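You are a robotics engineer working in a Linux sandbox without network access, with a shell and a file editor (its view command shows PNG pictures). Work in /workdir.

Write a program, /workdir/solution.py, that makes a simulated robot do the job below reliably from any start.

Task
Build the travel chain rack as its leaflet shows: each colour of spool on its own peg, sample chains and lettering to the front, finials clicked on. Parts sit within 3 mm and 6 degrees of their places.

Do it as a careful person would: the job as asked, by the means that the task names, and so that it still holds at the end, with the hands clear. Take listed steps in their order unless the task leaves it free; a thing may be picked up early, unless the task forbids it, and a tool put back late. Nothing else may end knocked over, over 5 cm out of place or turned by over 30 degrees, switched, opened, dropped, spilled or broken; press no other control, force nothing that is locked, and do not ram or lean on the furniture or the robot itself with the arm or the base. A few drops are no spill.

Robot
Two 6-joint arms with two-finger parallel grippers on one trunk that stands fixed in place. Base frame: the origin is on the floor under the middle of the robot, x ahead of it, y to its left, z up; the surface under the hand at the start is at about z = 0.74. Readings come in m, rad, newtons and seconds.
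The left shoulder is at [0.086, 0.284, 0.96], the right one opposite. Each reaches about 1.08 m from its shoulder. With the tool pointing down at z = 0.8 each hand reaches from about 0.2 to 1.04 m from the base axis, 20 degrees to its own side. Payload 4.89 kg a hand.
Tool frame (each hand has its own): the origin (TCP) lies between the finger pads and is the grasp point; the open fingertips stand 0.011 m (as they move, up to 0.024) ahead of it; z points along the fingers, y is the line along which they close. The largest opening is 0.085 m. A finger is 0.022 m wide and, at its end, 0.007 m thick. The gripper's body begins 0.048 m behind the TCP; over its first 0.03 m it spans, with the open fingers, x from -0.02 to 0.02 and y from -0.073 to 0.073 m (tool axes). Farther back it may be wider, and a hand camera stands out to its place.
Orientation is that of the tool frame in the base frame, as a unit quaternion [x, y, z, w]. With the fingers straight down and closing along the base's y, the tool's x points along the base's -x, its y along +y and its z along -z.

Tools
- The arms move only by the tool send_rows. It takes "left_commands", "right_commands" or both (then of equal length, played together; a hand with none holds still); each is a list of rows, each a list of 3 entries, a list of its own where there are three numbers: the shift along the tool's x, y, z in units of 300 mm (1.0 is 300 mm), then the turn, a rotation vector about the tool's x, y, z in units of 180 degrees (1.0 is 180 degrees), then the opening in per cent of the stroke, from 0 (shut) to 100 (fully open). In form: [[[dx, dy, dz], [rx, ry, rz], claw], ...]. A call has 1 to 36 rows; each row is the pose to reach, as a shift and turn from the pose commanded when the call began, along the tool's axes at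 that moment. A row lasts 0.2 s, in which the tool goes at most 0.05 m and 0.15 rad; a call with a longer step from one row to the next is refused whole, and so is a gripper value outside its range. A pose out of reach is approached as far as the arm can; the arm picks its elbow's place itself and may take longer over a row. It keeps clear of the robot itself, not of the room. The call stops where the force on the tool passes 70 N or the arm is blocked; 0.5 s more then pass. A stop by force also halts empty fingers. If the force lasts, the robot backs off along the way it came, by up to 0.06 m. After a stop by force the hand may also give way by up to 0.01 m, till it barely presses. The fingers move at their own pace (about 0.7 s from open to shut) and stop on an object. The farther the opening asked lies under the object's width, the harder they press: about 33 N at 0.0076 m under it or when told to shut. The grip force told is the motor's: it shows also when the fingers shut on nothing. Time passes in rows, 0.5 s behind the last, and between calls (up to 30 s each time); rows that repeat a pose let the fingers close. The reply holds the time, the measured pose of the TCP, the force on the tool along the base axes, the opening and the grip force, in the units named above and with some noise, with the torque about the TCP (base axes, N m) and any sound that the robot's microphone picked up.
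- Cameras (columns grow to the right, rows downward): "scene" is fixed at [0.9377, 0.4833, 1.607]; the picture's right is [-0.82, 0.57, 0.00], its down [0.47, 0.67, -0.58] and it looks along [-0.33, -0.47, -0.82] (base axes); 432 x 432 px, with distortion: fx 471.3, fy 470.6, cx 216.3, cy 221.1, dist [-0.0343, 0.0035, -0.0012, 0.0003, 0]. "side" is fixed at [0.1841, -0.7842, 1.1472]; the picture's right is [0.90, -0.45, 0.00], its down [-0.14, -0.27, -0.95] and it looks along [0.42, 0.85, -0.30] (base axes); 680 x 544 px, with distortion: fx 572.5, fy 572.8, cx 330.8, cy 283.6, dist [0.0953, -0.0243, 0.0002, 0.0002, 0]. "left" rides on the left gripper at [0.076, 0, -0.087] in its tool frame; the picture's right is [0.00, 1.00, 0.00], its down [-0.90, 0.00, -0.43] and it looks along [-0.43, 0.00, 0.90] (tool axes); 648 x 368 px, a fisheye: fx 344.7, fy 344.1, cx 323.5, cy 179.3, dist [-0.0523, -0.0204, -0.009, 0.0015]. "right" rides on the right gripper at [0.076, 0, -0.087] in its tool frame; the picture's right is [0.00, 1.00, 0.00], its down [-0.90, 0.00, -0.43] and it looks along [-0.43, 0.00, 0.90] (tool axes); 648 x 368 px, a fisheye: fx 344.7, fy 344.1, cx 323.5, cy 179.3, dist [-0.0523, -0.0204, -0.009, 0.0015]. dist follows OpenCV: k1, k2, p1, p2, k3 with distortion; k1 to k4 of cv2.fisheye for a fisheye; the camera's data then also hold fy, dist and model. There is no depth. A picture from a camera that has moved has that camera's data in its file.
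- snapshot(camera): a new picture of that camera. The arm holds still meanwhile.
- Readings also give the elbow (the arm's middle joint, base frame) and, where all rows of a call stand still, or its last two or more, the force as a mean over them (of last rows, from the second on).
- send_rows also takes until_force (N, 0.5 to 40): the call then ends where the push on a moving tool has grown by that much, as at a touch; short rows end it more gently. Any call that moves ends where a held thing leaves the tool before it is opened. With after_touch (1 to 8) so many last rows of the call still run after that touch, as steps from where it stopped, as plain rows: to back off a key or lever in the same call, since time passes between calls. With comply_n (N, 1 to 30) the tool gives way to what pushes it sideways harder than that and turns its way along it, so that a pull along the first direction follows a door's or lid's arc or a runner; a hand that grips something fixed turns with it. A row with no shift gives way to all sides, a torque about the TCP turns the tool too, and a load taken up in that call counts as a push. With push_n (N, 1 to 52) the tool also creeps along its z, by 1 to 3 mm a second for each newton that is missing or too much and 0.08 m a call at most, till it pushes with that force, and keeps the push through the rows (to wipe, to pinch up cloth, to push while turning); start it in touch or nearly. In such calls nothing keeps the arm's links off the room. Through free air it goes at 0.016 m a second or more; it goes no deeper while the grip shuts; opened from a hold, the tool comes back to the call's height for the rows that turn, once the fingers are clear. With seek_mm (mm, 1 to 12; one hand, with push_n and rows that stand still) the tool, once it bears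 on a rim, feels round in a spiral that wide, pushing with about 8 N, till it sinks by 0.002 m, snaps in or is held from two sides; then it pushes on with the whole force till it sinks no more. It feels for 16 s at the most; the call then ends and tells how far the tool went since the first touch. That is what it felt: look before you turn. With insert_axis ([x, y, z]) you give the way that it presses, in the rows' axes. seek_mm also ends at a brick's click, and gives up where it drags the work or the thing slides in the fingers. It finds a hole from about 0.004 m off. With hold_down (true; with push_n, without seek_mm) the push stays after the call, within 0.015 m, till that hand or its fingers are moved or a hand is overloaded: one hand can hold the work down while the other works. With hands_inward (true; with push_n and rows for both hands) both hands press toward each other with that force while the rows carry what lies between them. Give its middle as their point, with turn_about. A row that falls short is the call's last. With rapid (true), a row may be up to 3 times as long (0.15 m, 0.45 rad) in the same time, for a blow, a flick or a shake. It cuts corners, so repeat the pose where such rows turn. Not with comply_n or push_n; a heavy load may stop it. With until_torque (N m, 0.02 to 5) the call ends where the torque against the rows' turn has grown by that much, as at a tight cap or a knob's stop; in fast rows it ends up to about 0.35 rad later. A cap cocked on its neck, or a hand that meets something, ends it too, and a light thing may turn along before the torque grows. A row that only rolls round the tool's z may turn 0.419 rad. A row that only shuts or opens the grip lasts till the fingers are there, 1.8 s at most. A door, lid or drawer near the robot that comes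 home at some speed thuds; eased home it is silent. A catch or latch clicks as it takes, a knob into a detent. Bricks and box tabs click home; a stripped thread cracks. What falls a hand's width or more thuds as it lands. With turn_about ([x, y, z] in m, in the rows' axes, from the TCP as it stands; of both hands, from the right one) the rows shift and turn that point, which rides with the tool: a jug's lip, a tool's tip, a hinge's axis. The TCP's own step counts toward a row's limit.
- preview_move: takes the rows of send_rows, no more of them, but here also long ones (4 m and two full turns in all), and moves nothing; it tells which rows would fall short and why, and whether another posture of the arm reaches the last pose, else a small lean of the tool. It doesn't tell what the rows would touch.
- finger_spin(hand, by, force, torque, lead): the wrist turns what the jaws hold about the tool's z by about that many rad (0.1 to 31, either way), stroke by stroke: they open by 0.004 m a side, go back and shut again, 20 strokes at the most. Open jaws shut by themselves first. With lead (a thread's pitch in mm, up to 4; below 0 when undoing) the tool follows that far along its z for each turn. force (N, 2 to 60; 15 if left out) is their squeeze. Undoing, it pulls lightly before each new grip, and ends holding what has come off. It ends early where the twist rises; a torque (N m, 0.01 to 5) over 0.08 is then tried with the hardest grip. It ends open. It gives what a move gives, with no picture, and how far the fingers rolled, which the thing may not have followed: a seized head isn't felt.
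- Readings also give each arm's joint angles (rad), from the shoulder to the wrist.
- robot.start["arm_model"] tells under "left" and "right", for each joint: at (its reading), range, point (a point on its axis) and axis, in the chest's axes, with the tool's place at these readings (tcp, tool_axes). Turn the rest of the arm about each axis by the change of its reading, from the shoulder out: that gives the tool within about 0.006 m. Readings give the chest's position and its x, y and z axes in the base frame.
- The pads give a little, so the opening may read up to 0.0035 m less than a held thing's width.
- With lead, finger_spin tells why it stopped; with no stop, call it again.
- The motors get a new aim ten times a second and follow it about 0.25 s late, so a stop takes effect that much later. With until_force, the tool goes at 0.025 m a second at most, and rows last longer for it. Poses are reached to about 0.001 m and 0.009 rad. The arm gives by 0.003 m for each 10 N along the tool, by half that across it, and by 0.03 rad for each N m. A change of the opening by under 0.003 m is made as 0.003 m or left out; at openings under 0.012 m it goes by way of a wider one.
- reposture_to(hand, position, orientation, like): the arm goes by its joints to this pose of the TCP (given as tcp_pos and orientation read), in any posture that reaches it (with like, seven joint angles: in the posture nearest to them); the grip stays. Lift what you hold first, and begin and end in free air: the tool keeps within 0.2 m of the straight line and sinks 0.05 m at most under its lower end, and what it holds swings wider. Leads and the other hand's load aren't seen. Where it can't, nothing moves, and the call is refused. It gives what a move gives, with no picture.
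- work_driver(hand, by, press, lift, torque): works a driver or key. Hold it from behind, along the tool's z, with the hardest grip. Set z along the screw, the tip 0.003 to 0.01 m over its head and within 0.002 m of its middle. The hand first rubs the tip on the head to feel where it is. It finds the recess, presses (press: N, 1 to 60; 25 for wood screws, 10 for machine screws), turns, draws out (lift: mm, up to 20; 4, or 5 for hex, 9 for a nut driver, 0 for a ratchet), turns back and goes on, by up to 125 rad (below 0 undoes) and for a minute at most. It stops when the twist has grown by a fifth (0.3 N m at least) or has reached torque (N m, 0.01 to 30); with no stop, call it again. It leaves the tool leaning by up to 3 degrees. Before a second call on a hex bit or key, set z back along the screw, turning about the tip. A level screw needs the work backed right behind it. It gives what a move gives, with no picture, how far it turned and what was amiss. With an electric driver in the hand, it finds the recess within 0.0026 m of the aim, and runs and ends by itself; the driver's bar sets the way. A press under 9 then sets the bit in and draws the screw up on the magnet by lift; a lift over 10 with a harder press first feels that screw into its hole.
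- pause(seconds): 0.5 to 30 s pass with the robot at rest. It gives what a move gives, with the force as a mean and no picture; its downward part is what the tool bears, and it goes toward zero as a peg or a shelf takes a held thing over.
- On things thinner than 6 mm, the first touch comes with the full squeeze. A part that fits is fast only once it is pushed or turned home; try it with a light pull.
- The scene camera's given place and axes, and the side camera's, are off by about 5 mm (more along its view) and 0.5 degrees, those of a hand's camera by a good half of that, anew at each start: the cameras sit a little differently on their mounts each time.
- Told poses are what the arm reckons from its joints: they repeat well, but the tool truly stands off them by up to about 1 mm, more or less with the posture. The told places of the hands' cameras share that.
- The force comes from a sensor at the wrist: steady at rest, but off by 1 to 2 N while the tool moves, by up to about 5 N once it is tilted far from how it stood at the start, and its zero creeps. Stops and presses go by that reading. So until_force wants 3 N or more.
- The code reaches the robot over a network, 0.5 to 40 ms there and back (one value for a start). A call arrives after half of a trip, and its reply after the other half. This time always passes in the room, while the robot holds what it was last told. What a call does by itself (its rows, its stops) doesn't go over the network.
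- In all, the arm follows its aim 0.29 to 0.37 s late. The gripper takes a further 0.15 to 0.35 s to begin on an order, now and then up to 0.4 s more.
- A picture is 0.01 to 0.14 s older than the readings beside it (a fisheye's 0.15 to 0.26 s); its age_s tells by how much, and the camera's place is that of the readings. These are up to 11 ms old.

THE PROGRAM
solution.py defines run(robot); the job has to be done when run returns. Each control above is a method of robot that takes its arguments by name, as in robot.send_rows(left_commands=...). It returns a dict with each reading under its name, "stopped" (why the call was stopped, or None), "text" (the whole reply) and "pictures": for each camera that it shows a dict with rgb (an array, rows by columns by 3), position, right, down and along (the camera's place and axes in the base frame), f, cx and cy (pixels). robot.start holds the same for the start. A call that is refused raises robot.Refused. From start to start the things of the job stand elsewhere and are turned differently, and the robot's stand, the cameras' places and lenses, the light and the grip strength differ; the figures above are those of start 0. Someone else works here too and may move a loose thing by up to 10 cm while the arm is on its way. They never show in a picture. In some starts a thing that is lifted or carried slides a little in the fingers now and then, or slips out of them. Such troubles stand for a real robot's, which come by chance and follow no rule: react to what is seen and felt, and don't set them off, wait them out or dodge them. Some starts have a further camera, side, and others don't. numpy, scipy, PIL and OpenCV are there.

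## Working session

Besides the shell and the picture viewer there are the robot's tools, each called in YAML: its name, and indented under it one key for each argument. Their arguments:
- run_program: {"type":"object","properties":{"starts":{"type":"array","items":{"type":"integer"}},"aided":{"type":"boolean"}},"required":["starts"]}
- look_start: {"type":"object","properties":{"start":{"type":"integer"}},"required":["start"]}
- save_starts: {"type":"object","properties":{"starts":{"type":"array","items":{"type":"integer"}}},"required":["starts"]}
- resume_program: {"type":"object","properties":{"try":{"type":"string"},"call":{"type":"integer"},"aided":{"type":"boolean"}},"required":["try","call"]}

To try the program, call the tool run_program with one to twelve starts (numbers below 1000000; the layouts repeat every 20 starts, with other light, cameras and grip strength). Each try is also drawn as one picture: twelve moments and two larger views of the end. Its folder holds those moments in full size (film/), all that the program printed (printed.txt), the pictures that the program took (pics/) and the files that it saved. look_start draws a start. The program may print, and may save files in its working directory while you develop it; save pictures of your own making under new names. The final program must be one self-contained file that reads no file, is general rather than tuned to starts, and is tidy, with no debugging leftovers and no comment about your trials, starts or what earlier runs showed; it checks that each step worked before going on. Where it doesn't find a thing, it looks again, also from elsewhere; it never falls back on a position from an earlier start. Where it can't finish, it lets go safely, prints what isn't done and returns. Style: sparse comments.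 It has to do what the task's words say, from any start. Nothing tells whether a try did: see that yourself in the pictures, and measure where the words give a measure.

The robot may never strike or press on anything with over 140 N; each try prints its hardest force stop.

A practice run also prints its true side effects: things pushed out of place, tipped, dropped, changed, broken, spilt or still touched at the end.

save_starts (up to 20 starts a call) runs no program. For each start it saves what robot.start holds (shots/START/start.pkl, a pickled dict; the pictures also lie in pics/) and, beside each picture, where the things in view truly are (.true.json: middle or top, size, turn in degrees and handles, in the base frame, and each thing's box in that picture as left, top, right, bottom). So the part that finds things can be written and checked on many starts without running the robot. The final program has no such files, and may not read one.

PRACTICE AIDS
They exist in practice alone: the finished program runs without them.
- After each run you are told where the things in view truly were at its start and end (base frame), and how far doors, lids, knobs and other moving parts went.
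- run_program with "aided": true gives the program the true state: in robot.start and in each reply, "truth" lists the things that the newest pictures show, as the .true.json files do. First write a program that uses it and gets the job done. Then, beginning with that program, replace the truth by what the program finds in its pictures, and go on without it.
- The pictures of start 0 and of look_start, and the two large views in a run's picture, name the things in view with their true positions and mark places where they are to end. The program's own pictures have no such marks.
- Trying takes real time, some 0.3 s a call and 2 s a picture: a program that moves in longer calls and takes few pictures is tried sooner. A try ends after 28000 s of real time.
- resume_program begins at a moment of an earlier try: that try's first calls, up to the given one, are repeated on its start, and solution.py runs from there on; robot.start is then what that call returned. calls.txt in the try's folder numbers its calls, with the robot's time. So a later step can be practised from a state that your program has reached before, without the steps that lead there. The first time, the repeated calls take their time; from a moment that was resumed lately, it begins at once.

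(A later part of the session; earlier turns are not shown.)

```bash
cd /workdir && cat src/a_geom.py src/b_parts.py
```

```text
"""Builds the travel chain rack. Lengths are in mm, poses are 4 x 4 matrices in the base frame."""
import itertools
from collections import Counter, namedtuple
from contextlib import suppress
from functools import cached_property, lru_cache

import cv2
import numpy as np
from scipy import fft, ndimage
from scipy.optimize import linear_sum_assignment
from scipy.spatial import cKDTree
from scipy.spatial.transform import Rotation

TABLE = 740.0
UP = np.array([0.0, 0.0, 1.0])


class Trouble(Exception):
    pass


# ---------------------------------------------------------------- geometry

def frame(rotation=None, at=(0, 0, 0)):
    pose = np.eye(4)
    if rotation is not None:
        pose[:3, :3] = rotation
    pose[:3, 3] = at
    return pose


def shift(x=0.0, y=0.0, z=0.0):
    return frame(at=(x, y, z))


def turn(axis, degrees):
    return frame(Rotation.from_euler(axis, degrees, degrees=True).as_matrix())


def twist(step):
    return frame(cv2.Rodrigues(np.array(step[3:], float))[0], step[:3])


def untwist(pose):
    return np.r_[pose[:3, 3], Rotation.from_matrix(pose[:3, :3]).as_rotvec()]


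def inv(pose):
    return frame(pose[:3, :3].T, -pose[:3, :3].T @ pose[:3, 3])


def apply(pose, points):
    return np.asarray(points, float) @ pose[:3, :3].T + pose[:3, 3]


def norm(v):
    return np.linalg.norm(v, axis=-1)


def unit(v):
    return v / (norm(v)[..., None] + 1e-12)


def wrap(degrees):
    return (degrees + 180.0) % 360.0 - 180.0


def bearing(v):
    return np.degrees(np.arctan2(v[1], v[0]))


def tilt(pose):
    return np.degrees(np.arccos(np.clip(pose[2, 2], -1, 1)))


def apart(a, b):
    step = untwist(inv(a) @ b)
    return norm(step[:3]), np.degrees(norm(step[3:]))


def grid(*axes):
    return np.stack(np.meshgrid(*axes, indexing='ij'), -1).reshape(-1, len(axes))


def ring(count):
    angle = np.arange(count) * 2 * np.pi / count
    return np.stack([np.cos(angle), np.sin(angle), 0 * angle], -1)


class Solid:
    """Boxes (x0, x1, y0, y1, z0, z1), upright rods (x, y, radius, z0, z1, domed) and bores (x, y, radius, z).

    Blunt boxes have chamfers in place of edges."""

    def __init__(self, boxes=(), rods=(), bores=(), blunt=()):
        self.boxes = np.sort(np.array([*boxes, *blunt], float).reshape(-1, 3, 2), axis=2)
        self.sharp = self.boxes[:len(boxes)]
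        self.rods, self.bores = list(rods), list(bores)
        hulls = [(x - r, x + r, y - r, y + r, z0, z1) for x, y, r, z0, z1, _ in rods]
        self.hulls = np.concatenate([self.boxes, np.reshape(hulls, (-1, 3, 2))])
        self.low, self.high = self.hulls[..., 0].min(0), self.hulls[..., 1].max(0)
        self.middle, self.radius = (self.low + self.high) / 2, norm(self.high - self.low) / 2
        self.corners = grid(*zip(self.low, self.high))

    def distance(self, points):
        """Signed distance of the points from the solid."""
        best = np.full(points.shape[:-1], np.inf)
        for box in self.boxes:
            out = np.maximum(box[:, 0] - points, points - box[:, 1])
            best = np.minimum(best, norm(np.maximum(out, 0)) + np.minimum(out.max(-1), 0))
        for x, y, r, z0, z1, _ in self.rods:
            side = norm(points[..., :2] - (x, y)) - r
            end = np.maximum(z0 - points[..., 2], points[..., 2] - z1)
            outside = np.hypot(np.maximum(side, 0), np.maximum(end, 0))
            best = np.minimum(best, outside + np.minimum(np.maximum(side, end), 0))
        return best

    def hides(self, points, eye, grow=0.0):
        ray = eye - points
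        ray = np.where(np.abs(ray) < 1e-9, 1e-9, ray)

        def crosses(low, high):
            a, b = (low - grow - points) / ray, (high + grow - points) / ray
            return np.maximum(np.minimum(a, b).max(1), 0) < np.minimum(np.maximum(a, b).min(1), 1)

        hidden = np.zeros(len(points), bool)
        if not crosses(self.low, self.high).any():
            return hidden
        for box in self.boxes:
            hidden |= crosses(box[:, 0], box[:, 1])
        for x, y, r, z0, z1, domed in self.rods:
            off, flat = points[:, :2] - (x, y), (ray[:, :2] ** 2).sum(1)
            mid = -(off * ray[:, :2]).sum(1) / flat
            half = np.sqrt(np.maximum(mid ** 2 - ((off ** 2).sum(1) - (r + grow) ** 2) / flat, 0))
            top = z1 + grow if grow > 0 else z1 - r * domed
            a, b = (z0 - grow - points[:, 2]) / ray[:, 2], (top - points[:, 2]) / ray[:, 2]
            enter = np.maximum(np.maximum(mid - half, np.minimum(a, b)), 0)
            hidden |= enter < np.minimum(np.minimum(mid + half, np.maximum(a, b)), 1)
        return hidden

    @cached_property
    def skin(self):
        """Points all over the surface."""
        points = [grid(*[np.linspace(a, b, int((b - a) / 5) + 2) for a, b in box]) for box in self.boxes]
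        for x, y, r, z0, z1, _ in self.rods:
            points += [ring(int(r) + 4) * r + (x, y, z) for z in np.linspace(z0, z1, int((z1 - z0) / 5) + 2)]
            points += [ring(5) * r / 2 + (x, y, z) for z in (z0, z1)]
        points = np.concatenate(points)
        return points[self.distance(points) > -0.01]

    @cached_property
    def core(self):
        """A few points well inside."""
        points = grid(*[np.linspace(a + 2, b - 2, 9) for a, b in zip(self.low, self.high)])
        points = points[self.distance(points) < -1.9]
        return points[::len(points) // 70 + 1]

    def face_width(self, points, along, inward):
        steps = np.arange(0.25, 60, 0.5)
        walk = points[:, None] + steps[:, None] * along
        on = (self.distance(walk + 0.1 * inward) <= 0) & (self.distance(walk - 0.1 * inward) > 0)
        return np.cumprod(on, 1).sum(1)[:, None] * 0.5 * along

    @cached_property
    def edges(self):
        """Rows of point, tangent, way out and the spans of the two faces that meet there."""
        rows, axes = [], np.eye(3)
        for box, k, i, j in itertools.product(self.sharp, range(3), (0, 1), (0, 1)):
            a, b = (k + 1) % 3, (k + 2) % 3
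            count = int((box[k, 1] - box[k, 0]) ** 0.6) + 1
            points = np.zeros((count, 3))
            points[:, k] = np.linspace(*box[k], 2 * count + 3)[2:-1:2]
            points[:, a], points[:, b] = box[a, i], box[b, j]
            u, v = axes[a] * (1 - 2 * i), axes[b] * (1 - 2 * j)
            around = points[:, None] + 0.1 * np.array([u - v, v - u, -u - v])
            points = points[(self.distance(around) > 0).all(1)]
            if len(points):
                rows.append((points, axes[k], -u - v, self.face_width(points, u, v), self.face_width(points, v, u)))
        for x, y, r, z0, z1, domed in self.rods:
            out = ring(int(2 * r) + 6)
            for z, sign in ((z0, -1), (z1, 1))[:2 - domed]:
                if self.distance(np.array([x + r - 0.1, y, z + 0.1 * sign])) > 0:
                    rows.append((out * r + (x, y, z), np.cross(UP, out), out + sign * UP, -out * r, sign * (z0 - z1) * UP))
        for x, y, r, z in self.bores:
            out = ring(14)
            sign = np.sign(z - self.middle[2])
            rows.append((out * r + (x, y, z), np.cross(UP, out), sign * UP, -out * 2 * r, -out * 2 * r))
        return np.concatenate([np.stack(np.broadcast_arrays(*row), 1) for row in rows])

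    def outline(self, eye):
        """The edges and contours that show from the eye, as rows like those of edges."""
        rows = []
        for x, y, r, z0, z1, domed in self.rods:
            top = np.array([x, y, z1 - r * domed])
            flat = (eye - top) * (1, 1, 0)
            if norm(flat) > 2 * r and top[2] - z0 > 6:
                near = r / norm(flat)
                heights = np.linspace(z0 - top[2] + 2, -1, 6)[:, None] * UP
                for sign in (-1, 1):
                    out = unit(flat) * near + sign * np.sqrt(1 - near ** 2) * np.cross(UP, unit(flat))
                    rows.append((top + heights + r * out, UP, out, -out * 2 * r, -out * 2 * r))
            if domed:
                sight, near = unit(eye - top), r / norm(eye - top)
                side = unit(np.cross(sight, UP + 1e-6))
                out = ring(int(2 * r) + 8) @ np.array([side, np.cross(sight, side), sight])
                out = out * np.sqrt(1 - near ** 2) + sight * near
                out = out[out[:, 2] > 0]
                rows.append((top + r * out, unit(np.cross(sight, out)), out, -out * 2 * r, -out * 2 * r))
        rows = np.concatenate([self.edges] + [np.stack(np.broadcast_arrays(*row), 1) for row in rows])
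        return rows[~self.hides(rows[:, 0] + 0.02 * rows[:, 2], eye)]


def plate(half_x, half_y, z0, z1, x0, x1, gaps):
    """Boxes of a plate with slots from x0 to x1 at both its ends; gaps are their spans in y."""
    boxes = [(-x0, x0, -half_y, half_y, z0, z1)]
    for s in (-1, 1):
        boxes.append((s * x1, s * half_x, -half_y, half_y, z0, z1))
        boxes += [(s * x0, s * x1, a, b, z0, z1) for a, b in np.r_[-half_y, np.ravel(gaps), half_y].reshape(-1, 2)]
    return boxes


# ---------------------------------------------------------------- the kit and the hand
# In a part's frame x runs along the rack, y to its back and z up from the part's foot.

PEGS = (-60, -20, 20, 60)
SOLIDS = {
    'base': Solid([(-110, 110, -80, 80, 0, 7)] + plate(110, 80, 7, 21, 84.2, 95.8, [(-62.7, -37.3), (11.3, 60.7)])),
    'cheek': Solid([(-5, 5, y0, y1, 13, top) for y0, y1, top in (
        (-76, -69.2, 53), (-69.2, -53.2, 39), (-53.2, -10.2, 53), (-10.2, -4, 98), (-4, 12.4, 84), (12.4, 56, 98),
        (56, 76, 183))], [(0, 66, 3, 183, 205.6, 1)],
        blunt=[(-5, 5, *span) for span in ((-62, -38, 0, 13), (12, 60, 0, 13), (-39, -23, 53, 66), (27, 43, 98, 111))]),
    'shelf': Solid(plate(110, 17, 0, 10, 84.1, 95.9, [(-8.8, 8.8)]), [(x, 0, 3, 10, 36.3, 1) for x in PEGS]),
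    'bar': Solid([(-110, 110, -7, 7, 14, 52), (-83.5, 83.5, -7, 7, 0, 14),
                  (-110, -96.5, -7, 7, 0, 14), (96.5, 110, -7, 7, 0, 14)]),
    'rail': Solid([(-110, 110, -12, 12, 0, 5), (-110, -45.6, -12, 12, 5, 14), (45.6, 110, -12, 12, 5, 14),
                   (-45.6, 45.6, -12, -3.1, 5, 14), (-45.6, 45.6, 3.1, 12, 5, 14)],
                  bores=[(x, 0, 3.7, z) for x in (-90, 90) for z in (0, 14)]),
    'spool': Solid(rods=[(0, 0, 13.5, 0, 4.5, 0), (0, 0, 12.2, 4.5, 38.5, 0), (0, 0, 13.5, 38.5, 43, 0)],
                   bores=[(0, 0, 3.5, 0), (0, 0, 3.5, 43)]),
    'finial': Solid(rods=[(0, 0, 8, 0, 22, 1)]),
    'sign': Solid([(-45, 45, -2.5, 2.5, 0, 50)]),
    'stand': Solid([(-55, 55, -115, 80, 0, 19)]),
    'easel': Solid([(-210, 210, 0, 150, 0, 4)]),
    'leaflet': Solid([(-210, 210, 0, 3, 0, 297)]),
}
RIDERS = {
    'stand': [('cheek', shift(-30, 0, 6)), ('cheek', shift(30, 0, 6)), ('sign', shift(0, -103.1, 10))],
    'easel': [('leaflet', shift(z=5) @ turn('x', -30))],
}
MOUNT = shift(76.3, 0, -86.8) @ turn('y', -25.5) @ turn('z', 90)


class Part:
    def __init__(self, kind, pose=None, solid=None, colour=None):
        self.kind, self.pose, self.solid, self.colour = kind, pose, solid or SOLIDS[kind], colour
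        self.seat = self.carrier = self.merit = None
        self.lost = False
        self.front_known = kind not in ('base', 'bar', 'sign')

    @property
    def name(self):
        return f'{self.colour} {self.kind}' if self.colour else self.kind

    @property
    def middle(self):
        return apply(self.pose, self.solid.middle)

    @property
    def bounds(self):
        corners = apply(self.pose, self.solid.corners)
        return np.array([corners.min(0), corners.max(0)])

    def at(self, pose):
        return Part(self.kind, pose, self.solid, self.colour)

    def distance(self, points):
        return self.solid.distance(apply(inv(self.pose), points))


def tip_reach(width):
    """How far the fingertips stand ahead of the TCP at this opening."""
    return np.sqrt(57.5 ** 2 - (width / 2 - 5.7) ** 2) - 33.15


class Pads:
    """The silhouette of the finger pads, in the tool's frame."""
    HALF, CORNER = 11.0, 5.2

    def __init__(self, width):
        self.width = width

    def outline(self, eye):
        tip, half, r = tip_reach(self.width), self.HALF, self.CORNER
        x, y, z = np.eye(3)
        rows = []
        for s in (-1, 1):
            face = s * (self.width / 2 + 0.2)
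            corner = np.array([half - r, face, tip - r])
            out = unit(np.cross(eye - corner, y))
            rows += [(np.linspace((-half, face, tip - 32), (-half, face, tip - r), 14), z, -x, 9 * x, 9 * x),
                     (np.linspace((r - half, face, tip), (half - r, face, tip), 10), x, z, -9 * z, -9 * z),
                     (corner + r * out + s * np.linspace(1, 6, 10)[:, None] * y, y, out, -9 * out, -9 * out)]
        return np.concatenate([np.stack(np.broadcast_arrays(*row), 1) for row in rows])


@lru_cache(64)
def fingers(width):
    tip, half = tip_reach(width), width / 2
    boxes = [(-15, 15, -42, 42, -104, -48)]
    for s in (-1, 1):
        boxes += [(-11, 11, s * half, s * (half + 7), tip - 38, tip),
                  (-7, 7, s * half, s * (half + 13), tip - 38, tip - 6),
                  (-14, 14, s * half, s * (half + 16), tip - 44, tip - 37)]
        for a, b in ((0, 0.2), (0.2, 0.45), (0.45, 0.7), (0.7, 1)):
            outer = (half + 32) * (1 - b) + 74 * b
            inner = min(half, half * (1 - b) + 7 * b)
            deep = 15 if a == 0 else 20
            boxes.append((-deep, deep, s * inner, s * outer, tip - 42 - 50 * b - 12 * (b == 1), tip - 42 - 50 * a))
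    return Solid(boxes)


@lru_cache(64)
def hand_points(width):
    """Points all over the fingers, the gripper's body and its camera."""
    boxes = [(-57, -30, -18, 18, -122, -83), (58, 100, -15, 15, -118, -82), (30, 80, -9, 9, -150, -100)]
    points = Solid([*fingers(width).boxes.reshape(-1, 6), *boxes], [(0, 0, 39, -200, -102, 0)]).skin
    cells = np.where(points[:, 2:] > -45, points / 2.5, points / 7).round()
    order = np.argsort(-norm(points[:, :2]) - points[:, 2])
    return points[order][np.unique(cells[order], axis=0, return_index=True)[1]]
```

```bash
cd /workdir && cat src/f_plan.py
```

```text
# ---------------------------------------------------------------- planning

# kind: width, the part's axis that the fingers close along, places for the pads 11 mm behind their tips
SITES = {
    'cheek': (10, 0, grid([0], (-45, -35, -25, -15, -5, 10, 25, 40), (42, 65, 75, 88))),
    'shelf': (34, 1, grid(range(-60, 61, 20), [0], (12.8, 15.3, 17))),
    'rail': (24, 1, grid(range(-60, 61, 20), [0], (13.3, 15.8, 17.5))),
    'bar': (14, 1, grid((-40, 0, 40), [0], (42, 48, 51, 54))),
    'spool': (27, 1, grid([0], [0], (28, 35, 41))),
    'finial': (16, 1, grid([0], [0], (14, 16.3, 17.8))),
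    'sign': (5, 1, grid((-25, -15, 0, 15, 25), [0], (38, 45))),
}
LEANS = (0, -10, 10, -20, 20, -30, 30, -45, 45)
EASE = 6.0
Grasp = namedtuple('Grasp', 'cost tool width')
# a hand at a part's pose: how wide it opens there, and from how high it lets go
Hold = namedtuple('Hold', 'cost arm grasp pose opening drop')


def twins(kind):
    """Turns that leave a part as it was."""
    angles = range(0, 360, 15) if kind in ROUND else (0, 180) if kind in ('shelf', 'rail') else (0,)
    return [turn('z', angle) for angle in angles]


def backed(tool, distance):
    """The tool drawn upward, in the plane of its pads."""
    return shift(*distance * unit(UP - tool[2, 1] * tool[:3, 1])) @ tool


def rated(kind, tool, width, cost):
    """The grasp in a list, if both pads bear on the part and nothing else of the hand touches it."""
    solid, tip = SOLIDS[kind], tip_reach(width)
    pad = grid(np.linspace(-10, 10, 11), [width / 2 - 1.5], tip - np.arange(0.5, 24))
    touch = (solid.distance(apply(tool, [pad, pad * (1, -1, 1)])) < 0).all(0).mean() * (2 if kind in ROUND else 1)
    if touch < 0.12 or solid.distance(apply(tool, hand_points(width + 12))).min() < 5:
        return []
    lever = apply(inv(tool), solid.core.mean(0))[0]
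    return [Grasp(cost + 0.8 * (1 - touch) + 30 * max(0, 0.25 - touch) + (lever / 55) ** 2, tool, width)]


@lru_cache(None)
def grasps(kind):
    """Poses of the tool in the frame of an upright part, the soundest first."""
    width, axis, sites = SITES[kind]
    found = []
    for site, flip, lean in itertools.product(sites, (0,) if kind in ROUND else (0, 180), LEANS):
        tool = tool_down(site, flip + 90 * (axis == 0), lean) @ shift(z=11 - tip_reach(width))
        cost = abs(lean) / 20
        if kind in ROUND and abs(lean) == 45:
            # the fingertips keep within the part's girth, so that it can also be taken lying
            tool = shift(np.sign(lean) * (width / 2 - 16.3)) @ tool
        if SOLIDS[kind].high[0] > 100:
            # with one end under the camera, a slide along the part shows
            cost += (1.5 if kind == 'bar' else 0.3) * max(0, 1 - site @ tool[:3, 0] / 30)
        found += rated(kind, tool, width, cost)
    return sorted(found, key=lambda grasp: grasp.cost)


@lru_cache(None)
def odd_grasps(kind):
    """Grasps from all sides, for a part that has fallen over."""
    found = []
    for axes, x in itertools.product(Rotation.create_group('O').as_matrix(), np.arange(-150, 151, 12.5)):
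        skin = SOLIDS[kind].skin @ axes
        strip = skin[np.abs(skin[:, 0] - x) < 11.9]
        if len(strip) and np.ptp(strip[:, 1]) < 60:
            low, high = strip.min(0), strip.max(0)
            width = round(high[1] - low[1])
            for lean in (0, -20, 20, -45, 45):
                depth = min(high[2] - 0.8 - 11 * abs(np.sin(np.radians(lean))), low[2] + 20)
                tip = frame(axes) @ shift(x, (low[1] + high[1]) / 2, depth) @ turn('y', lean)
                found += rated(kind, tip @ shift(z=-tip_reach(width)), width, abs(lean) / 20)
    return found


def clearance(points, parts, enough):
    least, low, high = enough, points.min(0), points.max(0)
    for part in parts:
        a, b = part.bounds + ((-max(least, 0),), (max(least, 0),))
        if (a < high).all() and (b > low).all():
            near = points[((points > a) & (points < b)).all(1)]
            if len(near):
                least = min(least, part.distance(near).min())
    return least


def room(arm, tool, points, parts, enough):
    """How far the arm, and the points that ride on its tool, stay from the parts."""
    return min(clearance(apply(tool, points), parts, enough),
               clearance(arm.spine(tool), parts, enough + arm.GIRTH) - arm.GIRTH)


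def strain(arm, tool):
    """The cost of a posture."""
    if tool[2, 2] > -0.55:
        return np.inf
    roll, stretch = abs(np.degrees(arm.stance(tool)[6])), arm.stretch(shift(z=45) @ tool)
    if max(stretch, arm.stretch(tool)) > arm.REACH or stretch < 260 or roll > 168:
        return np.inf
    return max(0, stretch - 760) / 80 + 0.3 * (roll / 168) ** 2


class Planner:
    """Finds holds and routes among the parts and the clutter; the first arm is preferred."""

    def __init__(self, arms, parts, clutter):
        self.arms, self.parts, self.clutter = arms, parts, clutter

    def crowding(self, arm, tool, opening):
        """The cost of how near the hand comes to things, at the pose and on its way up."""
        points = hand_points(opening)
        if apply(tool, points)[:, 2].min() < TABLE + 0.3 or arm.spine(tool)[:, 2].min() < TABLE + arm.GIRTH + 8:
            return np.inf
        least = 10.0
        for lift in (0, 20, 45):
            least = room(arm, backed(tool, lift), points, self.parts, least)
            if least < 0.3:
                return np.inf
        return 1.5 * (1 - least / 10) ** 3 + 4 * (1 - room(arm, tool, points, [self.clutter], 25) / 25) ** 2

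    def hold(self, arm, grasp, poses, limit, eases=(22, 14, 8), drops=(0,)):
        """The cheapest hold under the limit at one of the part's poses, if there is one."""
        best = None
        options = [(strain(arm, pose @ grasp.tool), pose) for pose in poses]
        for cost, pose in sorted(options, key=lambda option: option[0]):
            for (k, ease), drop in itertools.product(enumerate(eases), drops):
                total = cost + 0.1 * k + 0.06 * drop
                if total < limit:
                    total += self.crowding(arm, shift(z=drop) @ pose @ grasp.tool, grasp.width + ease)
                    if total < limit:
                        best, limit = Hold(total, arm, grasp, pose, grasp.width + ease, drop), total
        return best

    def placing(self, arm, grasp, part, goals, limit):
        return self.hold(arm, grasp, goals, limit, (EASE,), range(0, 16, 3) if part.kind == 'bar' else (0,))

    def transfer(self, part, goals, limit=9.0):
        """The holds that take the part to one of the goals in one go."""
        best, starts = None, [part.pose]
        if part.kind == 'spool':
            starts.append(part.pose @ shift(z=43) @ turn('x', 180))
        if part.kind in ROUND:
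            starts = [start @ twin for start in starts for twin in twins(part.kind)]
        for grasp, (k, arm) in itertools.product(grasps(part.kind), enumerate(self.arms)):
            spare = limit - grasp.cost - 0.25 * k
            if spare > 0 and sum(min(strain(arm, p @ grasp.tool) for p in poses) for poses in (starts, goals)) < spare:
                taking = self.hold(arm, grasp, starts, spare)
                placing = taking and self.placing(arm, grasp, part, goals, spare - taking.cost)
                if placing:
                    best, limit = [taking, placing], limit - spare + taking.cost + placing.cost - 0.03
        return best

    def handover(self, part, goals):
        """The holds that take the part to one of the goals by way of both hands."""
        pairs = []
        for giver, taker in (self.arms, self.arms[::-1]) if part.kind not in ROUND else ():
            takings = [self.hold(giver, grasp, [part.pose], 9) for grasp in odd_grasps(part.kind)]
            placings = [self.placing(taker, grasp, part, goals, 9) for grasp in grasps(part.kind) if any(takings)]
            pairs += itertools.product(filter(None, takings), filter(None, placings))
        for taking, placing in sorted(pairs, key=plan_cost):
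            meeting = self.meeting(taking, placing)
            if meeting is not None:
                return [taking, placing._replace(pose=meeting, opening=placing.grasp.width + 22), placing]
        return None

    @staticmethod
    def meeting(taking, placing):
        """A pose of the part in the air at which both hands can hold it, each from its own side."""
        a, b = taking.grasp.tool, placing.grasp.tool
        if not -0.35 < a[:3, 2] @ b[:3, 2] < 0.45:
            return None
        giver = cKDTree(apply(a, hand_points(taking.grasp.width + 14)))
        if min(giver.query(apply(b @ shift(z=z), hand_points(placing.grasp.width + 22)), distance_upper_bound=20)[0].min()
               for z in (0, -30)) < 10:
            return None
        up, left = -unit(a[:3, 2] + b[:3, 2]), unit(b[:3, 2] - a[:3, 2]) * taking.arm.outward
        between = frame(np.array([np.cross(left, up), left, up]).T, (a + b)[:3, 3] / 2)
        for yaw in (0, -25, 25):
            pose = shift(480, 0, 1120) @ turn('z', yaw) @ inv(between)
            if strain(taking.arm, pose @ a) + strain(placing.arm, pose @ b) < np.inf:
                return pose
        return None

    def clearings(self, part):
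        """Upright poses on free pieces of the table that both arms reach."""
        def cost(pose):
            free = clearance(apply(pose, part.solid.core), [*self.parts, self.clutter], 70)
            return norm(pose[:2, 3] - (520, 0)) / 25 - free

        yaws = (0,) if part.kind in ROUND else (0, 45, 90, 135)
        poses = [shift(x, y, TABLE) @ turn('z', yaw) for x, y, yaw in grid(range(400, 701, 40), range(-480, 361, 40), yaws)]
        flips = twins(part.kind if part.kind in ROUND else 'rail')
        return [pose @ flip for pose in sorted(poses, key=cost)[:3] for flip in flips]

    def lift_needed(self, tool, points, margin):
        arm = self.arms[0]
        for lift in range(0, 450, 10):
            if room(arm, arm.drawn_in(shift(z=lift) @ tool), points, [*self.parts, self.clutter], margin) >= margin:
                return lift
        raise Trouble('there is no way past the things on the table')

    def route(self, goal, points):
        """Poses that lead straight up, over whatever is in the way, and straight down to the goal."""
        arm = self.arms[0]
        stops = [arm.pose] + arm.between(arm.pose, goal, 35, 7.5)
        heights = []
        for k, stop in enumerate(stops):
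            floor = max(0, TABLE + 25 - apply(stop, points)[:, 2].min())
            margin = min(30, 14 + 8 * min(k, len(stops) - 1 - k))
            heights.append(stop[2, 3] + floor + self.lift_needed(shift(z=floor) @ stop, points, margin))
        heights = ndimage.maximum_filter1d(heights, 3)
        heights = np.minimum(np.maximum.accumulate(heights), np.maximum.accumulate(heights[::-1])[::-1])
        raised = [shift(z=height - stop[2, 3]) @ stop for height, stop in zip(heights, stops)]
        path = arm.between(stops[0], raised[0], 35) + raised[1:] + arm.between(raised[-1], goal, 35)
        return [arm.drawn_in(pose) for pose in path]


def plan_cost(holds):
    return sum(hold.cost + hold.grasp.cost / 2 for hold in holds)
```

```bash
cd /workdir && cat src/g_job.py
```

```text
# ---------------------------------------------------------------- the job

# entry is how far above its seat a part first meets what it sits on
Step = namedtuple('Step', 'kind colour seat support entry')
STEPS = [
    *(Step('cheek', None, (x, 0, 8), 'base', 13) for x in (90, -90)),
    *(Step('shelf', None, seat, 'cheek', 13) for seat in ((0, -31, 61), (0, 35, 106))),
    *(Step('spool', c, (x, 35, 116), 'shelf', 26.3) for x, c in zip(PEGS, ('black', 'pink', 'white', 'purple'))),
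    *(Step('spool', c, (x, -31, 71), 'shelf', 26.3) for x, c in zip(PEGS, ('red', 'blue', 'yellow', 'green'))),
    *(Step('bar', None, seat, 'cheek', 28) for seat in ((0, 4.2, 78), (0, -61.2, 33))),
    Step('rail', None, (0, 66, 191), 'cheek', 22.6),
    *(Step('finial', None, (x, 66, 205), 'cheek', 8.6) for x in (-90, 90)),
    Step('sign', None, (0, 66, 196), 'rail', 9),
]
# x, y, z, yaw and lean of the tool
LOOKOUTS = {
    'left': [(740, 520, 1070, -90, -15), (680, 380, 1070, -90, 0), (690, 300, 1070, 0, -5), (600, 230, 1060, 50, -5),
             (480, 280, 1050, 0, -15), (540, 480, 1070, -40, -15)],
    'right': [(700, -200, 1060, 90, 0), (650, -60, 1060, 0, -10), (480, -30, 1050, 0, -15), (430, -270, 1050, 0, -15),
              (600, -330, 1050, 0, -15), (790, -330, 1070, 0, 0), (760, -220, 1070, -90, -10)],
}


class Job:
    def __init__(self, robot):
        self.arms = [Arm(robot, side) for side in ('left', 'right')]
        self.parts, self.clutter = [], None
        self.load = self.in_hand = self.held_width = None

    @property
    def arm(self):
        return self.arms[0]

    @property
    def known(self):
        return [part for part in self.parts if not part.lost]

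    @property
    def rack(self):
        return [part for part in self.parts if part.seat is not None]

    def of_kind(self, kind):
        return [part for part in self.parts if part.kind == kind]

    def steps_left(self):
        return [step for step in STEPS if not any(part.seat == step.seat for part in self.parts)]

    def planner(self, *left_out):
        return Planner(self.arms, without(self.known, self.load, *left_out), self.clutter)

    # ---- moving

    def body(self):
        """Points on the hand and on what it holds."""
        points = hand_points(round(max(self.arm.width, self.arm.opening)))
        return np.r_[points, apply(self.in_hand, self.load.solid.skin)] if self.load else points

    def above(self, tool, least):
        tool = backed(tool, least)
        return shift(z=self.planner().lift_needed(tool, self.body(), 15)) @ tool

    def go(self, *stops, **options):
        """Moves the arm and tells whether it arrived; raises if the load slips out."""
        start = self.arm.pose
        arrived = self.arm.go(*stops, **options)
        if self.load and self.arm.width < min(self.held_width - 3, 0.75 * self.held_width):
            part, self.load = self.load, None
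            back = (start - self.arm.pose)[:3, 3]
            part.pose, part.lost = shift(*unit(back) * min(70, norm(back))) @ self.arm.pose @ self.in_hand, True
            raise Trouble(f'the {part.name} slipped out')
        return arrived

    def travel(self, goal):
        for _ in range(2):
            if self.go(*self.planner().route(goal, self.body()), rest=3):
                return
        raise Trouble(f"the arm was stopped: {self.arm.reply['stopped']}")

    def fly(self, goal, rest=0):
        """Takes the empty hand to a high pose, over everything on the table."""
        self.arm.go(self.arm.drawn_in(shift(z=max(0, 1060 - self.arm.pose[2, 3])) @ self.arm.pose), goal, rest=rest)

    def park(self):
        self.fly(tool_down((330, 620 * self.arm.outward, 1100)))

    def use(self, arm):
        if arm is not self.arm:
            self.park()
            self.arms.reverse()

    # ---- looking

    def tour(self, turned):
        views = []
        for arm in list(self.arms):
            self.use(arm)
            self.fly(arm.drawn_in(shift(z=max(0, 1060 - arm.pose[2, 3])) @ arm.pose))
            arm.opening = arm.STROKE
            for x, y, z, yaw, lean in LOOKOUTS[arm.side]:
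                self.fly(arm.drawn_in(tool_down((x, y, z), yaw + turned, lean)), rest=3)
                views.append(arm.look())
        return views

    def survey(self):
        views = []
        for turned in (0, 35, -35):
            views += self.tour(turned)
            self.parts = take_stock(self.arms, views)
            log_stock(self.parts)  #D
            if all(sum(part.merit > sure for part in self.of_kind(kind)) == count for kind, count, sure in STOCK):
                break
        for kind, count, _ in STOCK:
            if len(self.of_kind(kind)) < count:
                raise Trouble(f'a {kind} is not to be seen')
        self.clutter = Clutter(views, self.parts)
        self.of_kind('base')[0].seat = (0, 0, 0)

    def look_around(self, spot):
        self.use(min(self.arms, key=lambda arm: max(norm((spot - arm.root)[:2]), 800)))
        arm, views = self.arm, []
        for yaw, lean in ((-80, 15), (0, -15), (0, 20), (80, 15)):
            tool = tool_down(spot, bearing(spot - arm.root) + yaw, lean) @ shift(-25, 0, -220)
            self.travel(self.above(arm.drawn_in(tool), 0))
            views.append(arm.look())
        return views

    def confirm(self, parts, views, slack):
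        """Fits the parts as one, and tells whether they are still about where they were."""
        poses = [part.pose for part in parts]
        share = settle(parts, views, slack, self.known)
        log('confirm', parts[0].name, len(parts), share, untwist(inv(poses[0]) @ parts[0].pose) * DEG)  #D
        log_parts(self.known)  #D
        if share < 0.5:
            for part, pose in zip(parts, poses):
                part.pose = pose
        return share >= 0.5

    def refind(self, part, views, chart):
        group = [part] + [other for other in self.parts if other.carrier is part]
        riders = [(rider.kind, inv(part.pose) @ rider.pose) for rider in group[1:]]
        found = find(part, 1, views, without(self.known, *group), chart, rests(part.kind), riders)
        log('refind', part.name, [(s, fmt(p.middle), round(tilt(p.pose))) for s, _, p in DBG[-1][:3]])  #D
        if found and found[0][0].merit > 0.5:
            for member, new in zip(group, found[0]):
                member.pose, member.lost = new.pose, False
            part.front_known = bool(riders) or found[0][0].front_known
            face(part, views, self.known)
            if part.kind != 'base':
                part.seat = part.carrier = None

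    def relocate(self, part):
        """Looks for a part that is not where it was, and for others that may have gone with it."""
        spot = part.middle if part.seat else np.r_[part.middle[:2], TABLE + 20]
        views = self.look_around(spot)
        for other in self.parts:
            near = norm(other.middle - spot) < 220 and other.kind not in ('easel', 'leaflet')
            shown = near and sum(t.count > 25 for t in traces([other], views, 1, without(self.known, other))) > 1
            if other is part or shown:
                other.lost = not self.confirm([other], views, 3)
        for other in self.parts:
            if other.lost:
                self.refind(other, views, Chart(spot[:2] - 300, spot[:2] + 300))
        if any(other.lost for other in self.parts):
            views = self.tour(0)
            for other in self.parts:
                other.lost = other.lost and not self.confirm([other], views, 3)
                if other.lost:
                    self.refind(other, views, Chart())
        if part.lost:
            raise Trouble(f'the {part.name} is not to be seen')

    def check_load(self, views):
        """Finds how the part sits in the fingers."""
        part, tool = self.load, views[0].tool
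        part.pose = tool @ self.in_hand
        pads = tool @ shift(z=tip_reach(views[0].width) - 8)
        move, share = fit([part], views, pads, (2, 0.3, 0.3, 0.3, 0, 0.5))
        slid, better = fit([part], views, pads, (8, 0.3, 8, 0.3, 6, 0.5))
        log('in hand', share, untwist(inv(pads) @ move @ pads) * DEG, better, untwist(inv(pads) @ slid @ pads) * DEG, views[0].width)  #D
        part.pose = (slid if better > share + 0.08 else move) @ part.pose
        self.in_hand = inv(tool) @ part.pose

    # ---- taking and placing

    def close_on(self, part, hold):
        """Brings the fingers round the part, which has just been seen, and shuts them."""
        arm, tool, start = hold.arm, part.pose @ hold.grasp.tool, hold.arm.pose
        if arm.opening != hold.opening:
            arm.grip(hold.opening)
        way = unit((start - tool)[:3, 3])
        way = unit(way - (way @ tool[:3, 1]) * tool[:3, 1]) * (norm((start - tool)[:3, 3]) - 5)
        if not arm.go(shift(*way) @ tool, tool, until_force=6) and apart(arm.pose, tool)[0] > 2.5:
            arm.go(start)
            raise Trouble(f'the fingers met something above the {part.name}')
        arm.grip(0)
        if abs(arm.width - hold.grasp.width) > 3.5:
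            arm.grip(hold.opening)
            arm.go(start)
            raise Trouble(f'the fingers missed the {part.name}')
        off = untwist(inv(arm.pose) @ tool) * (1, 0, 1, 0, 1, 0)
        self.load, self.in_hand, self.held_width = part, twist(off) @ inv(hold.grasp.tool), arm.width
        part.seat = part.carrier = None

    def take(self, part, hold):
        self.use(hold.arm)
        part.pose = hold.pose
        self.arm.opening = max(hold.opening, 45)
        self.travel(self.above(part.pose @ hold.grasp.tool, 45))
        if not self.confirm([part], [self.arm.look()], 5):
            part.lost = True
            raise Trouble(f'the {part.name} has been moved')
        part.lost = True
        self.close_on(part, hold)
        part.lost = False
        self.go(shift(z=22) @ self.arm.pose, step=12)

    def hand_over(self, hold):
        giver, part, width = self.arm, self.load, self.held_width
        self.travel(hold.pose @ inv(self.in_hand))
        hold.arm.opening = max(hold.opening, 45)
        hold.arm.go(hold.pose @ hold.grasp.tool @ shift(z=-70), rest=3)
        try:
            self.check_load([giver.look(), hold.arm.look()])
            log_parts(self.known)  #D
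            self.close_on(part, hold)
        except Trouble:
            hold.arm.go(tool_down((330, 620 * hold.arm.outward, 1100)))
            raise
        giver.grip(width + 14)
        giver.go(giver.pose @ shift(z=-80), step=20)
        self.use(hold.arm)

    def let_go(self):
        self.load.pose = self.arm.pose @ self.in_hand
        self.arm.grip(self.held_width + EASE)
        self.load = None
        self.go(shift(z=30) @ self.arm.pose, step=15)

    def set_down(self, pose):
        self.travel(self.above(pose @ inv(self.in_hand), 25))
        self.check_load([self.arm.look()])
        tool = pose @ inv(self.in_hand)
        self.go(shift(z=10) @ tool, until_force=5)
        self.go(shift(z=-4) @ tool, step=2, until_force=4)
        self.let_go()

    def supports(self, step):
        parts = [part for part in self.rack if part.kind == step.support]
        ranges = [norm(np.subtract(part.seat, step.seat)) for part in parts]
        return [part for part, far in zip(parts, ranges) if far < min(ranges) + 1]

    def seat_of(self, step):
        supports = sorted(self.supports(step), key=lambda part: part.seat)
        offsets = [np.subtract(step.seat, part.seat) for part in supports]
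        if len(supports) == 1:
            return supports[0].pose @ shift(*offsets[0])
        left, right = (apply(part.pose, offset * (0, 1, 1)) for part, offset in zip(supports, offsets))
        return shift(*(left + right) / 2) @ turn('z', bearing(right - left))

    def aim(self, step, twin):
        """Looks at the load and the rack; gives the tool's pose with the load on its seat."""
        views = [self.arm.look()]
        self.check_load(views)
        if not self.confirm(self.rack, views, 5):
            self.rack[0].lost = True
            raise Trouble('the rack has been moved')
        for support in self.supports(step):
            self.confirm([support], views, 1)
        return self.seat_of(step) @ twin @ inv(self.in_hand)

    def feel_in(self, step, tool, drop):
        """Lowers the load onto its seat; where it lands on a rim, tries again a little aside."""
        across = turn('z', bearing(tool[:, 1]) - 90)
        nudges, centre, stops = grid(np.arange(-5, 6), np.arange(-2, 3), [0]) * 1.2, np.zeros(3), []
        for _ in range(20):
            k = norm((nudges - centre) * (1, 2.2, 0)).argmin()
            nudge, nudges = nudges[k], np.delete(nudges, k, 0)
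            aimed = shift(*apply(across, nudge)) @ tool
            clear = max([step.entry, *stops]) + 4
            self.go(shift(z=clear) @ aimed, shift(z=drop or -2.5) @ aimed, step=1.5, until_force=6)
            short = (self.arm.pose - tool)[2, 3]
            log('inserted', nudge, short, inv(across)[:3, :3] @ (self.arm.pose - aimed)[:3, 3], inv(across)[:3, :3] @ self.arm.force)  #D
            if short < drop + 3.5:
                return
            if short < min([step.entry, *stops]) - 0.7:
                centre = nudge
            stops.append(short)
            self.go(shift(z=max(clear - short, 4) + 1) @ self.arm.pose, step=10)
        raise Trouble(f'the {self.load.name} does not go onto its seat')

    def click_on(self):
        for push in (12, 20, 28, 38):
            self.go(shift(z=-0.6 * push) @ self.arm.pose, step=0.8, until_force=push)
            log('pressed', push, self.arm.pose[2, 3], self.arm.force, self.arm.sounds)  #D
            self.go(shift(z=0.3 * self.arm.force[2]) @ self.arm.pose, step=3, rest=2)
            if any(word in sound for sound in self.arm.sounds for word in ('snap', 'click')):
                return
        self.go(shift(z=15) @ self.arm.pose, step=1.5, until_force=4)
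        raise Trouble('the finial does not click')

    def insert(self, step, hold):
        part, twin = self.load, inv(self.seat_of(step)) @ hold.pose
        self.travel(self.above(hold.pose @ inv(self.in_hand), step.entry + 25))
        self.arm.sounds.clear()
        tool = self.aim(step, twin)
        self.go(shift(z=(self.arm.pose - tool)[2, 3] - 5) @ tool, shift(z=step.entry + 5) @ tool, rest=3, until_force=5)
        tool = self.aim(step, twin)
        self.feel_in(step, tool, hold.drop)
        if step.kind == 'finial':
            self.click_on()
        self.let_go()
        part.pose, part.seat, part.carrier = self.seat_of(step), step.seat, self.rack[0]
        self.travel(self.above(tool, 70))
        if not self.confirm([part], [self.arm.look()], 1.5):
            part.lost = True
            raise Trouble(f'the {part.name} is not on its seat')

    # ---- choosing

    def ways(self, steps):
        """Lists of (holds, part, step) that bring one of the steps nearer, the straightest first."""
        def goals(step):
            return [self.seat_of(step) @ twin for twin in twins(step.kind)]

        def to_seats(method, parts):
            return [(method(self.planner(part), part, goals(step)), part, step) for part in parts for step in steps]

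        def to_table(method, parts):
            return [(method(self.planner(part), part, self.planner().clearings(part)), part, None)
                    for part in parts if part.kind not in ('cheek', 'sign')]

        alike = [part for part in self.of_kind(steps[0].kind) if part.colour == steps[0].colour]
        loose = [part for part in alike if part.seat is None]
        yield to_seats(Planner.transfer, loose)
        for part in loose:
            for other in without(self.parts, part, *self.rack):
                if other.kind in SITES and other.distance(apply(part.pose, part.solid.core)).min() < 60:
                    if self.planner(part, other).transfer(part, goals(steps[0])):
                        yield to_table(Planner.transfer, [other])
        yield to_table(Planner.transfer, loose)
        if steps[0].kind == 'cheek' and all(tilt(part.pose) < 10 for part in loose):
            yield to_seats(Planner.transfer, without(alike, *loose))
        yield to_seats(Planner.handover, loose)
        yield to_table(Planner.handover, loose)

    def choose(self, steps):
        for ways in self.ways(steps):
            ways = [way for way in ways if way[0]]
            if ways:
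                return min(ways, key=lambda way: plan_cost(way[0]))
        raise Trouble(f'there is no way to take and place the {steps[0].kind}')

    def advance(self):
        """Moves one part: onto its seat or, where that takes more than one go, to a better place."""
        for part in self.parts:
            if part.lost:
                self.relocate(part)
            if not part.front_known:
                face(part, self.look_around(part.middle), self.known)
                part.front_known = True
        steps = self.steps_left()
        steps = [step for step in steps if step.kind == steps[0].kind in ('cheek', 'finial')] or steps[:1]
        holds, part, step = self.choose(steps)
        log('== plan', part.name, 'to', step and step.seat, describe(holds))  #D
        self.take(part, holds[0])
        if len(holds) > 2:
            self.hand_over(holds[1])
        if step:
            self.insert(step, holds[-1])
        else:
            self.set_down(holds[-1].pose)

    def unload(self):
        """Stands what the hand still holds on a free piece of the table."""
        part, grasp = self.load, Grasp(0, inv(self.in_hand), self.held_width)
        poses = [pose @ rest for pose in self.planner().clearings(part) for rest in rests(part.kind)]
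        self.set_down(min(poses, key=lambda pose: strain(self.arm, pose @ grasp.tool) + tilt(pose) / 90))

    def build(self):
        self.survey()
        tries = Counter()
        while self.steps_left():
            step = self.steps_left()[0]
            tries[step] += 1
            if tries[step] > 8:
                raise Trouble(f'the {step.kind} takes too many tries')
            try:
                if self.load:
                    self.unload()
                self.advance()
            except Trouble as trouble:
                print(f'{trouble}; trying again')
                log('TROUBLE', trouble)  #D

    def withdraw(self):
        if self.load:
            with suppress(Trouble):
                self.unload()
        self.park()


def run(robot):
    job = Job(robot)
    try:
        job.build()
        job.look_around(job.rack[0].middle + 110 * UP)  #D
        log_parts(job.known)  #D
    except (Trouble, robot.Refused) as trouble:
        print(f'stopping: {trouble}')
    job.withdraw()
    for step in job.steps_left():
        print('not done:', *filter(None, (step.colour, step.kind)))
```

```bash
cd /workdir && cat src/c_see.py
```

```text
# ---------------------------------------------------------------- pictures and model fitting

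class View:
    """A picture from a hand's camera; it follows that hand's calibration."""

    def __init__(self, picture, arm):
        self.soft = cv2.GaussianBlur(np.array(picture['rgb'], np.float32), (0, 0), 0.6)
        self.focal = np.array([picture['f'], picture['fy']])
        self.centre = np.array([picture['cx'], picture['cy']])
        self.bend = np.array(picture['dist'], float)
        self.arm, self.width = arm, arm.width
        axes = Rotation.from_matrix(np.array([picture[k] for k in ('right', 'down', 'along')]).T).as_matrix()
        self.tool = frame(axes @ MOUNT[:3, :3].T, arm.pose[:3, 3])

    @property
    def pose(self):
        return self.tool @ self.arm.mount

    @property
    def eye(self):
        return self.pose[:3, 3]

    @cached_property
    def shades(self):
        """Log red and log blue against green, and log brightness."""
        return np.log(self.soft + 8) @ np.array([[1, 0, 1 / 3], [-1, -1, 1 / 3], [0, 1, 1 / 3]], np.float32)

    @cached_property
    def hue(self):
        """The shades against those of the table."""
        hue = self.shades - self.arm.cast
        table = hue[(norm(hue[..., :2]) < 0.04) & (np.abs(hue[..., 2]) < 0.7), 2]
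        return hue - np.float32([0, 0, np.percentile(table, 60) if len(table) > 3000 else 0])

    @cached_property
    def clear(self):
        """Where the picture shows neither its rim nor the fingers."""
        rows, columns = self.soft.shape[:2]
        inside = self.holds(np.dstack(np.meshgrid(np.arange(columns), np.arange(rows))), 6)
        return inside * self.beside([Part('fingers', self.tool, fingers(self.width))])

    def beside(self, parts):
        """Where the picture shows none of the parts."""
        mask = np.ones(self.soft.shape[:2], np.float32)
        for part in parts:
            for box in part.solid.hulls:
                pixels = self.project(apply(part.pose, grid(*[np.linspace(*span, 4) for span in box])))
                cv2.fillConvexPoly(mask, cv2.convexHull(pixels.astype(np.int32)), 0)
        return cv2.erode(mask, np.ones((5, 5)))

    def project(self, points):
        q, k = apply(inv(self.pose), points), self.bend
        off = norm(q[..., :2]) + 1e-9
        angle = np.arctan2(off, q[..., 2])
        s = np.minimum(angle, 1.1) ** 2
        radius = angle * (1 + s * (k[0] + s * (k[1] + s * (k[2] + s * k[3]))))
        return self.centre + self.focal * q[..., :2] * (radius / off)[..., None]

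    def holds(self, pixels, rim=4):
        inside = ((pixels > rim) & (pixels < np.array(self.soft.shape[1::-1]) - 1 - rim)).all(-1)
        return inside & (norm((pixels - self.centre) / self.focal) < 0.92)

    def shows(self, points, others=()):
        seen, eye = self.holds(self.project(points)), self.eye
        for other in [*others, Part('fingers', self.tool, fingers(self.width))]:
            if seen.any():
                back = inv(other.pose)
                seen[seen] = ~other.solid.hides(apply(back, points[seen]), apply(back, eye), 0.8)
        return seen

    def sample(self, pixels, image):
        flat = pixels.reshape(len(pixels), -1, 2).astype(np.float32)
        values = cv2.remap(image, flat[..., 0], flat[..., 1], cv2.INTER_CUBIC, borderMode=cv2.BORDER_REPLICATE)
        return values.reshape(pixels.shape[:-1] + image.shape[2:])

    def hues(self, points, others):
        points = points[self.shows(points, others)]
        return self.sample(self.project(points), self.hue) if len(points) else np.zeros((0, 3))


class Trace:
    """A part's outline in one view, with the picture's edge strength across it."""
    STEP = 0.5

    def __init__(self, view, part, reach, others=()):
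        self.view, pose = view, part.pose
        rows = part.solid.outline(apply(inv(pose), view.eye))
        points, ways = apply(pose, rows[:, 0]), rows[:, 1:] @ pose[:3, :3].T
        pixels = view.project(points)
        slope = (view.project(points[:, None] + 0.01 * np.eye(3)) - pixels[:, None]) / 0.01
        tangent = np.einsum('nk,nkp->np', ways[:, 0], slope)
        normal = unit(tangent)[:, ::-1] * (1, -1)
        pull = np.einsum('nkp,np->nk', slope, normal)
        keep = view.holds(pixels) if part.kind == 'pads' else view.shows(points, others)
        keep &= norm(tangent) > 0.25 * norm(pull)
        for face, other in ((2, 3), (3, 2)):
            # the two borders of a face seen nearly edge-on blur into one
            wide = np.abs((ways[:, face] * pull).sum(1))
            keep &= (wide > 3) | ((ways[:, other] * (view.eye - points)).sum(1) > 0)
        self.points, self.pull, self.count = points[keep], pull[keep], keep.sum()
        self.pixels, self.normal, self.rows = pixels[keep], normal[keep], rows[keep]  #D
        if not self.count:
            return
        across = np.arange(-reach - 1, reach + 1.1, self.STEP)
        lines = pixels[keep, None] + across[:, None] * normal[keep, None]
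        beside = unit(tangent[keep])[:, None, None] * np.array([-1.5, 0, 1.5])[:, None]
        colour = view.sample(lines[:, :, None] + beside, view.soft).mean(2)
        change = colour[:, 2:] - colour[:, :-2]
        grey = change.mean(-1, keepdims=True)
        level = ndimage.uniform_filter1d(colour[:, 1:-1].mean(-1), 41, axis=1, mode='nearest')
        self.strength = norm(grey + 2 * (change - grey)) / np.sqrt(level + 20)
        self.across = across[1:-1]

    def jacobian(self, pose):
        """Pixels across the outline for each small twist of what carries it, in that frame."""
        pull = self.pull @ pose[:3, :3]
        return np.hstack([pull, np.cross(apply(inv(pose), self.points), pull)])

    def misses(self, spread):
        """How far off the likeliest edge lies at each point, and how clear it is."""
        s = self.strength
        peak = (s[:, 1:-1] >= s[:, :-2]) & (s[:, 1:-1] > s[:, 2:])
        merit = peak * s[:, 1:-1] / (1 + (self.across[1:-1] / spread) ** 2)
        n, k = np.arange(self.count), merit.argmax(1) + 1
        a, b, c = s[n, k - 1], s[n, k], s[n, k + 1]
        miss = self.across[k] + self.STEP * np.clip((c - a) / (2 * (2 * b - a - c) + 1e-9), -1, 1)
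        return miss, peak.any(1) * b ** 4 / (b ** 4 + 0.7 ** 4)


def without(parts, *left_out):
    return [part for part in parts if part not in left_out]


def traces(parts, views, reach, others=()):
    found = [Trace(view, part, reach, without(parts, part) + list(others)) for view in views for part in parts]
    return [t for t in found if t.count]


def agreement(found, least=12):
    """The share of the outline that lies on clear edges."""
    hits = [clear * (np.abs(miss) < 1.1) for miss, clear in (t.misses(1.5) for t in found)]
    return sum(h.sum() for h in hits) / max(sum(map(len, hits)), least)


def sweep(found, carrier, slack):
    """The twist within the slack that puts most of the outline on edges."""
    jacobian = np.concatenate([t.jacobian(carrier) for t in found])
    merit = np.concatenate([t.strength / (t.strength + 2) for t in found])
    keep = slice(None, None, len(merit) // 500 + 1)
    jacobian, merit = jacobian[keep], merit[keep]
    wide = slack * np.percentile(np.abs(jacobian), 80, axis=0)
    counts = (wide / 1.2).astype(int)
    while np.prod(2.0 * counts + 1) > 12000:
        counts[counts.argmax()] -= 1
    steps = grid(*[np.linspace(-s, s, 2 * n + 1) * (n > 0) for s, n in zip(slack, counts)])
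    index = np.rint((steps @ jacobian.T - found[0].across[0]) / Trace.STEP).astype(int)
    total = merit[np.arange(len(merit)), np.clip(index, 0, merit.shape[1] - 1)].mean(1)
    return steps[np.argmax(total * (1 - 0.03 * ((steps / slack) ** 2).sum(1)))]


def fit(parts, views, carrier, slack, others=()):
    """The move that puts the parts, as one, onto their edges in the views, and the agreement there.

    The slack is how far they may be off, along (mm) and about (degrees) the carrier's axes."""
    slack = np.r_[slack[:3], np.radians(slack[3:])] + 1e-6
    others = without(others, *parts)
    step = np.zeros(6)

    def traced(reach):
        here = carrier @ twist(step)
        return here, traces([part.at(here @ inv(carrier) @ part.pose) for part in parts], views, reach, others)

    here, found = traced(3)
    if found:
        views = [view for view in views if any(t.view is view for t in found)]
        reach = max(np.percentile(norm(t.jacobian(here) * slack), 90) for t in found)
        if reach > 2:
            step = sweep(traced(min(int(1.3 * reach) + 2, 45))[1], here, slack)
    for spread in (3, 2, 1.5):
        here, found = traced(4)
        if not found:
            return np.eye(4), 0.0
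        jacobian = np.concatenate([t.jacobian(here) for t in found])
        miss, clear = np.concatenate([t.misses(spread) for t in found], axis=1)
        more = np.zeros(6)
        for _ in range(4):
            weight = clear / (1 + ((miss - jacobian @ more) * 2.5 / spread) ** 2)
            stiff = jacobian.T @ (jacobian * weight[:, None]) + np.diag(4 / slack ** 2)
            more = np.linalg.solve(stiff, jacobian.T @ (weight * miss) - 4 * step / slack ** 2)
        step = untwist(twist(step) @ twist(more))
    here, found = traced(3)
    return here @ inv(carrier), agreement(found)


def pads_of(view):
    return Part('pads', view.tool, Pads(view.width))


def calibrate_roughly(arm, views):
    """Finds the camera's colour cast from the table, and its place on the hand from the finger pads."""
    shades = np.concatenate([view.shades[::4, ::4].reshape(-1, 3) for view in views])
    shades = shades[shades[:, 2] > 4.4]
    count, reds, blues = np.histogram2d(*shades[:, :2].T, 80, [(-0.4, 0.4)] * 2)
    red, blue = np.unravel_index(ndimage.gaussian_filter(count, 1).argmax(), count.shape)
    arm.cast = np.median(shades[norm(shades[:, :2] - (reds[red], blues[blue]) - 0.005) < 0.04], 0)
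    for slack in ((9, 9, 14, 0, 0, 0), (2, 2, 4, 0, 0, 1.5)):
        steps = []
        for view in views:
            move, _ = fit([pads_of(view)], [view], frame(view.pose[:3, :3], view.tool[:3, 3]), slack)
            steps.append(untwist(inv(view.tool) @ inv(move) @ view.tool))
        arm.mount = twist(np.median(steps, 0)) @ arm.mount


def calibrate(arm, views, parts):
    """Refines the camera's place on the hand from the pads and from parts seen in many views."""
    parts = [part.at(part.pose) for part in parts]
    loose = np.r_[[3.0] * 3, [0.003] * 3, np.tile([5, 5, 0.01, 1e-5, 1e-5, 0.05], len(parts))]
    for reach, spread in ((6, 4), (4, 2.5), (3, 1.5), (3, 1.5)):
        stiff, push = np.diag(loose ** -2), np.zeros(len(loose))
        push[:6] = -untwist(inv(MOUNT) @ arm.mount) / loose[:6] ** 2
        found = [(None, Trace(view, pads_of(view), reach)) for view in views]
        for k, part in enumerate(parts):
            if part.kind not in ('easel', 'leaflet'):
                found += [(k, t) for t in traces([part], views, reach, without(parts, part))]
        for k, t in found:
            miss, clear = t.misses(spread)
            weight = clear / (1 + (miss * 2.5 / spread) ** 2) * (100 if k is None else 1)
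            jacobian = np.zeros((t.count, len(loose)))
            jacobian[:, :6] = -t.jacobian(t.view.pose)
            if k is not None:
                jacobian[:, 6 + 6 * k:12 + 6 * k] = t.jacobian(shift(*parts[k].middle))
            stiff += jacobian.T @ (jacobian * weight[:, None])
            push += jacobian.T @ (weight * miss)
        step = np.linalg.solve(stiff, push)
        arm.mount = arm.mount @ twist(step[:6])
        for k, part in enumerate(parts):
            carrier = shift(*part.middle)
            part.pose = carrier @ twist(step[6 + 6 * k:12 + 6 * k] * (1, 1, 0, 0, 0, 1)) @ inv(carrier) @ part.pose
```

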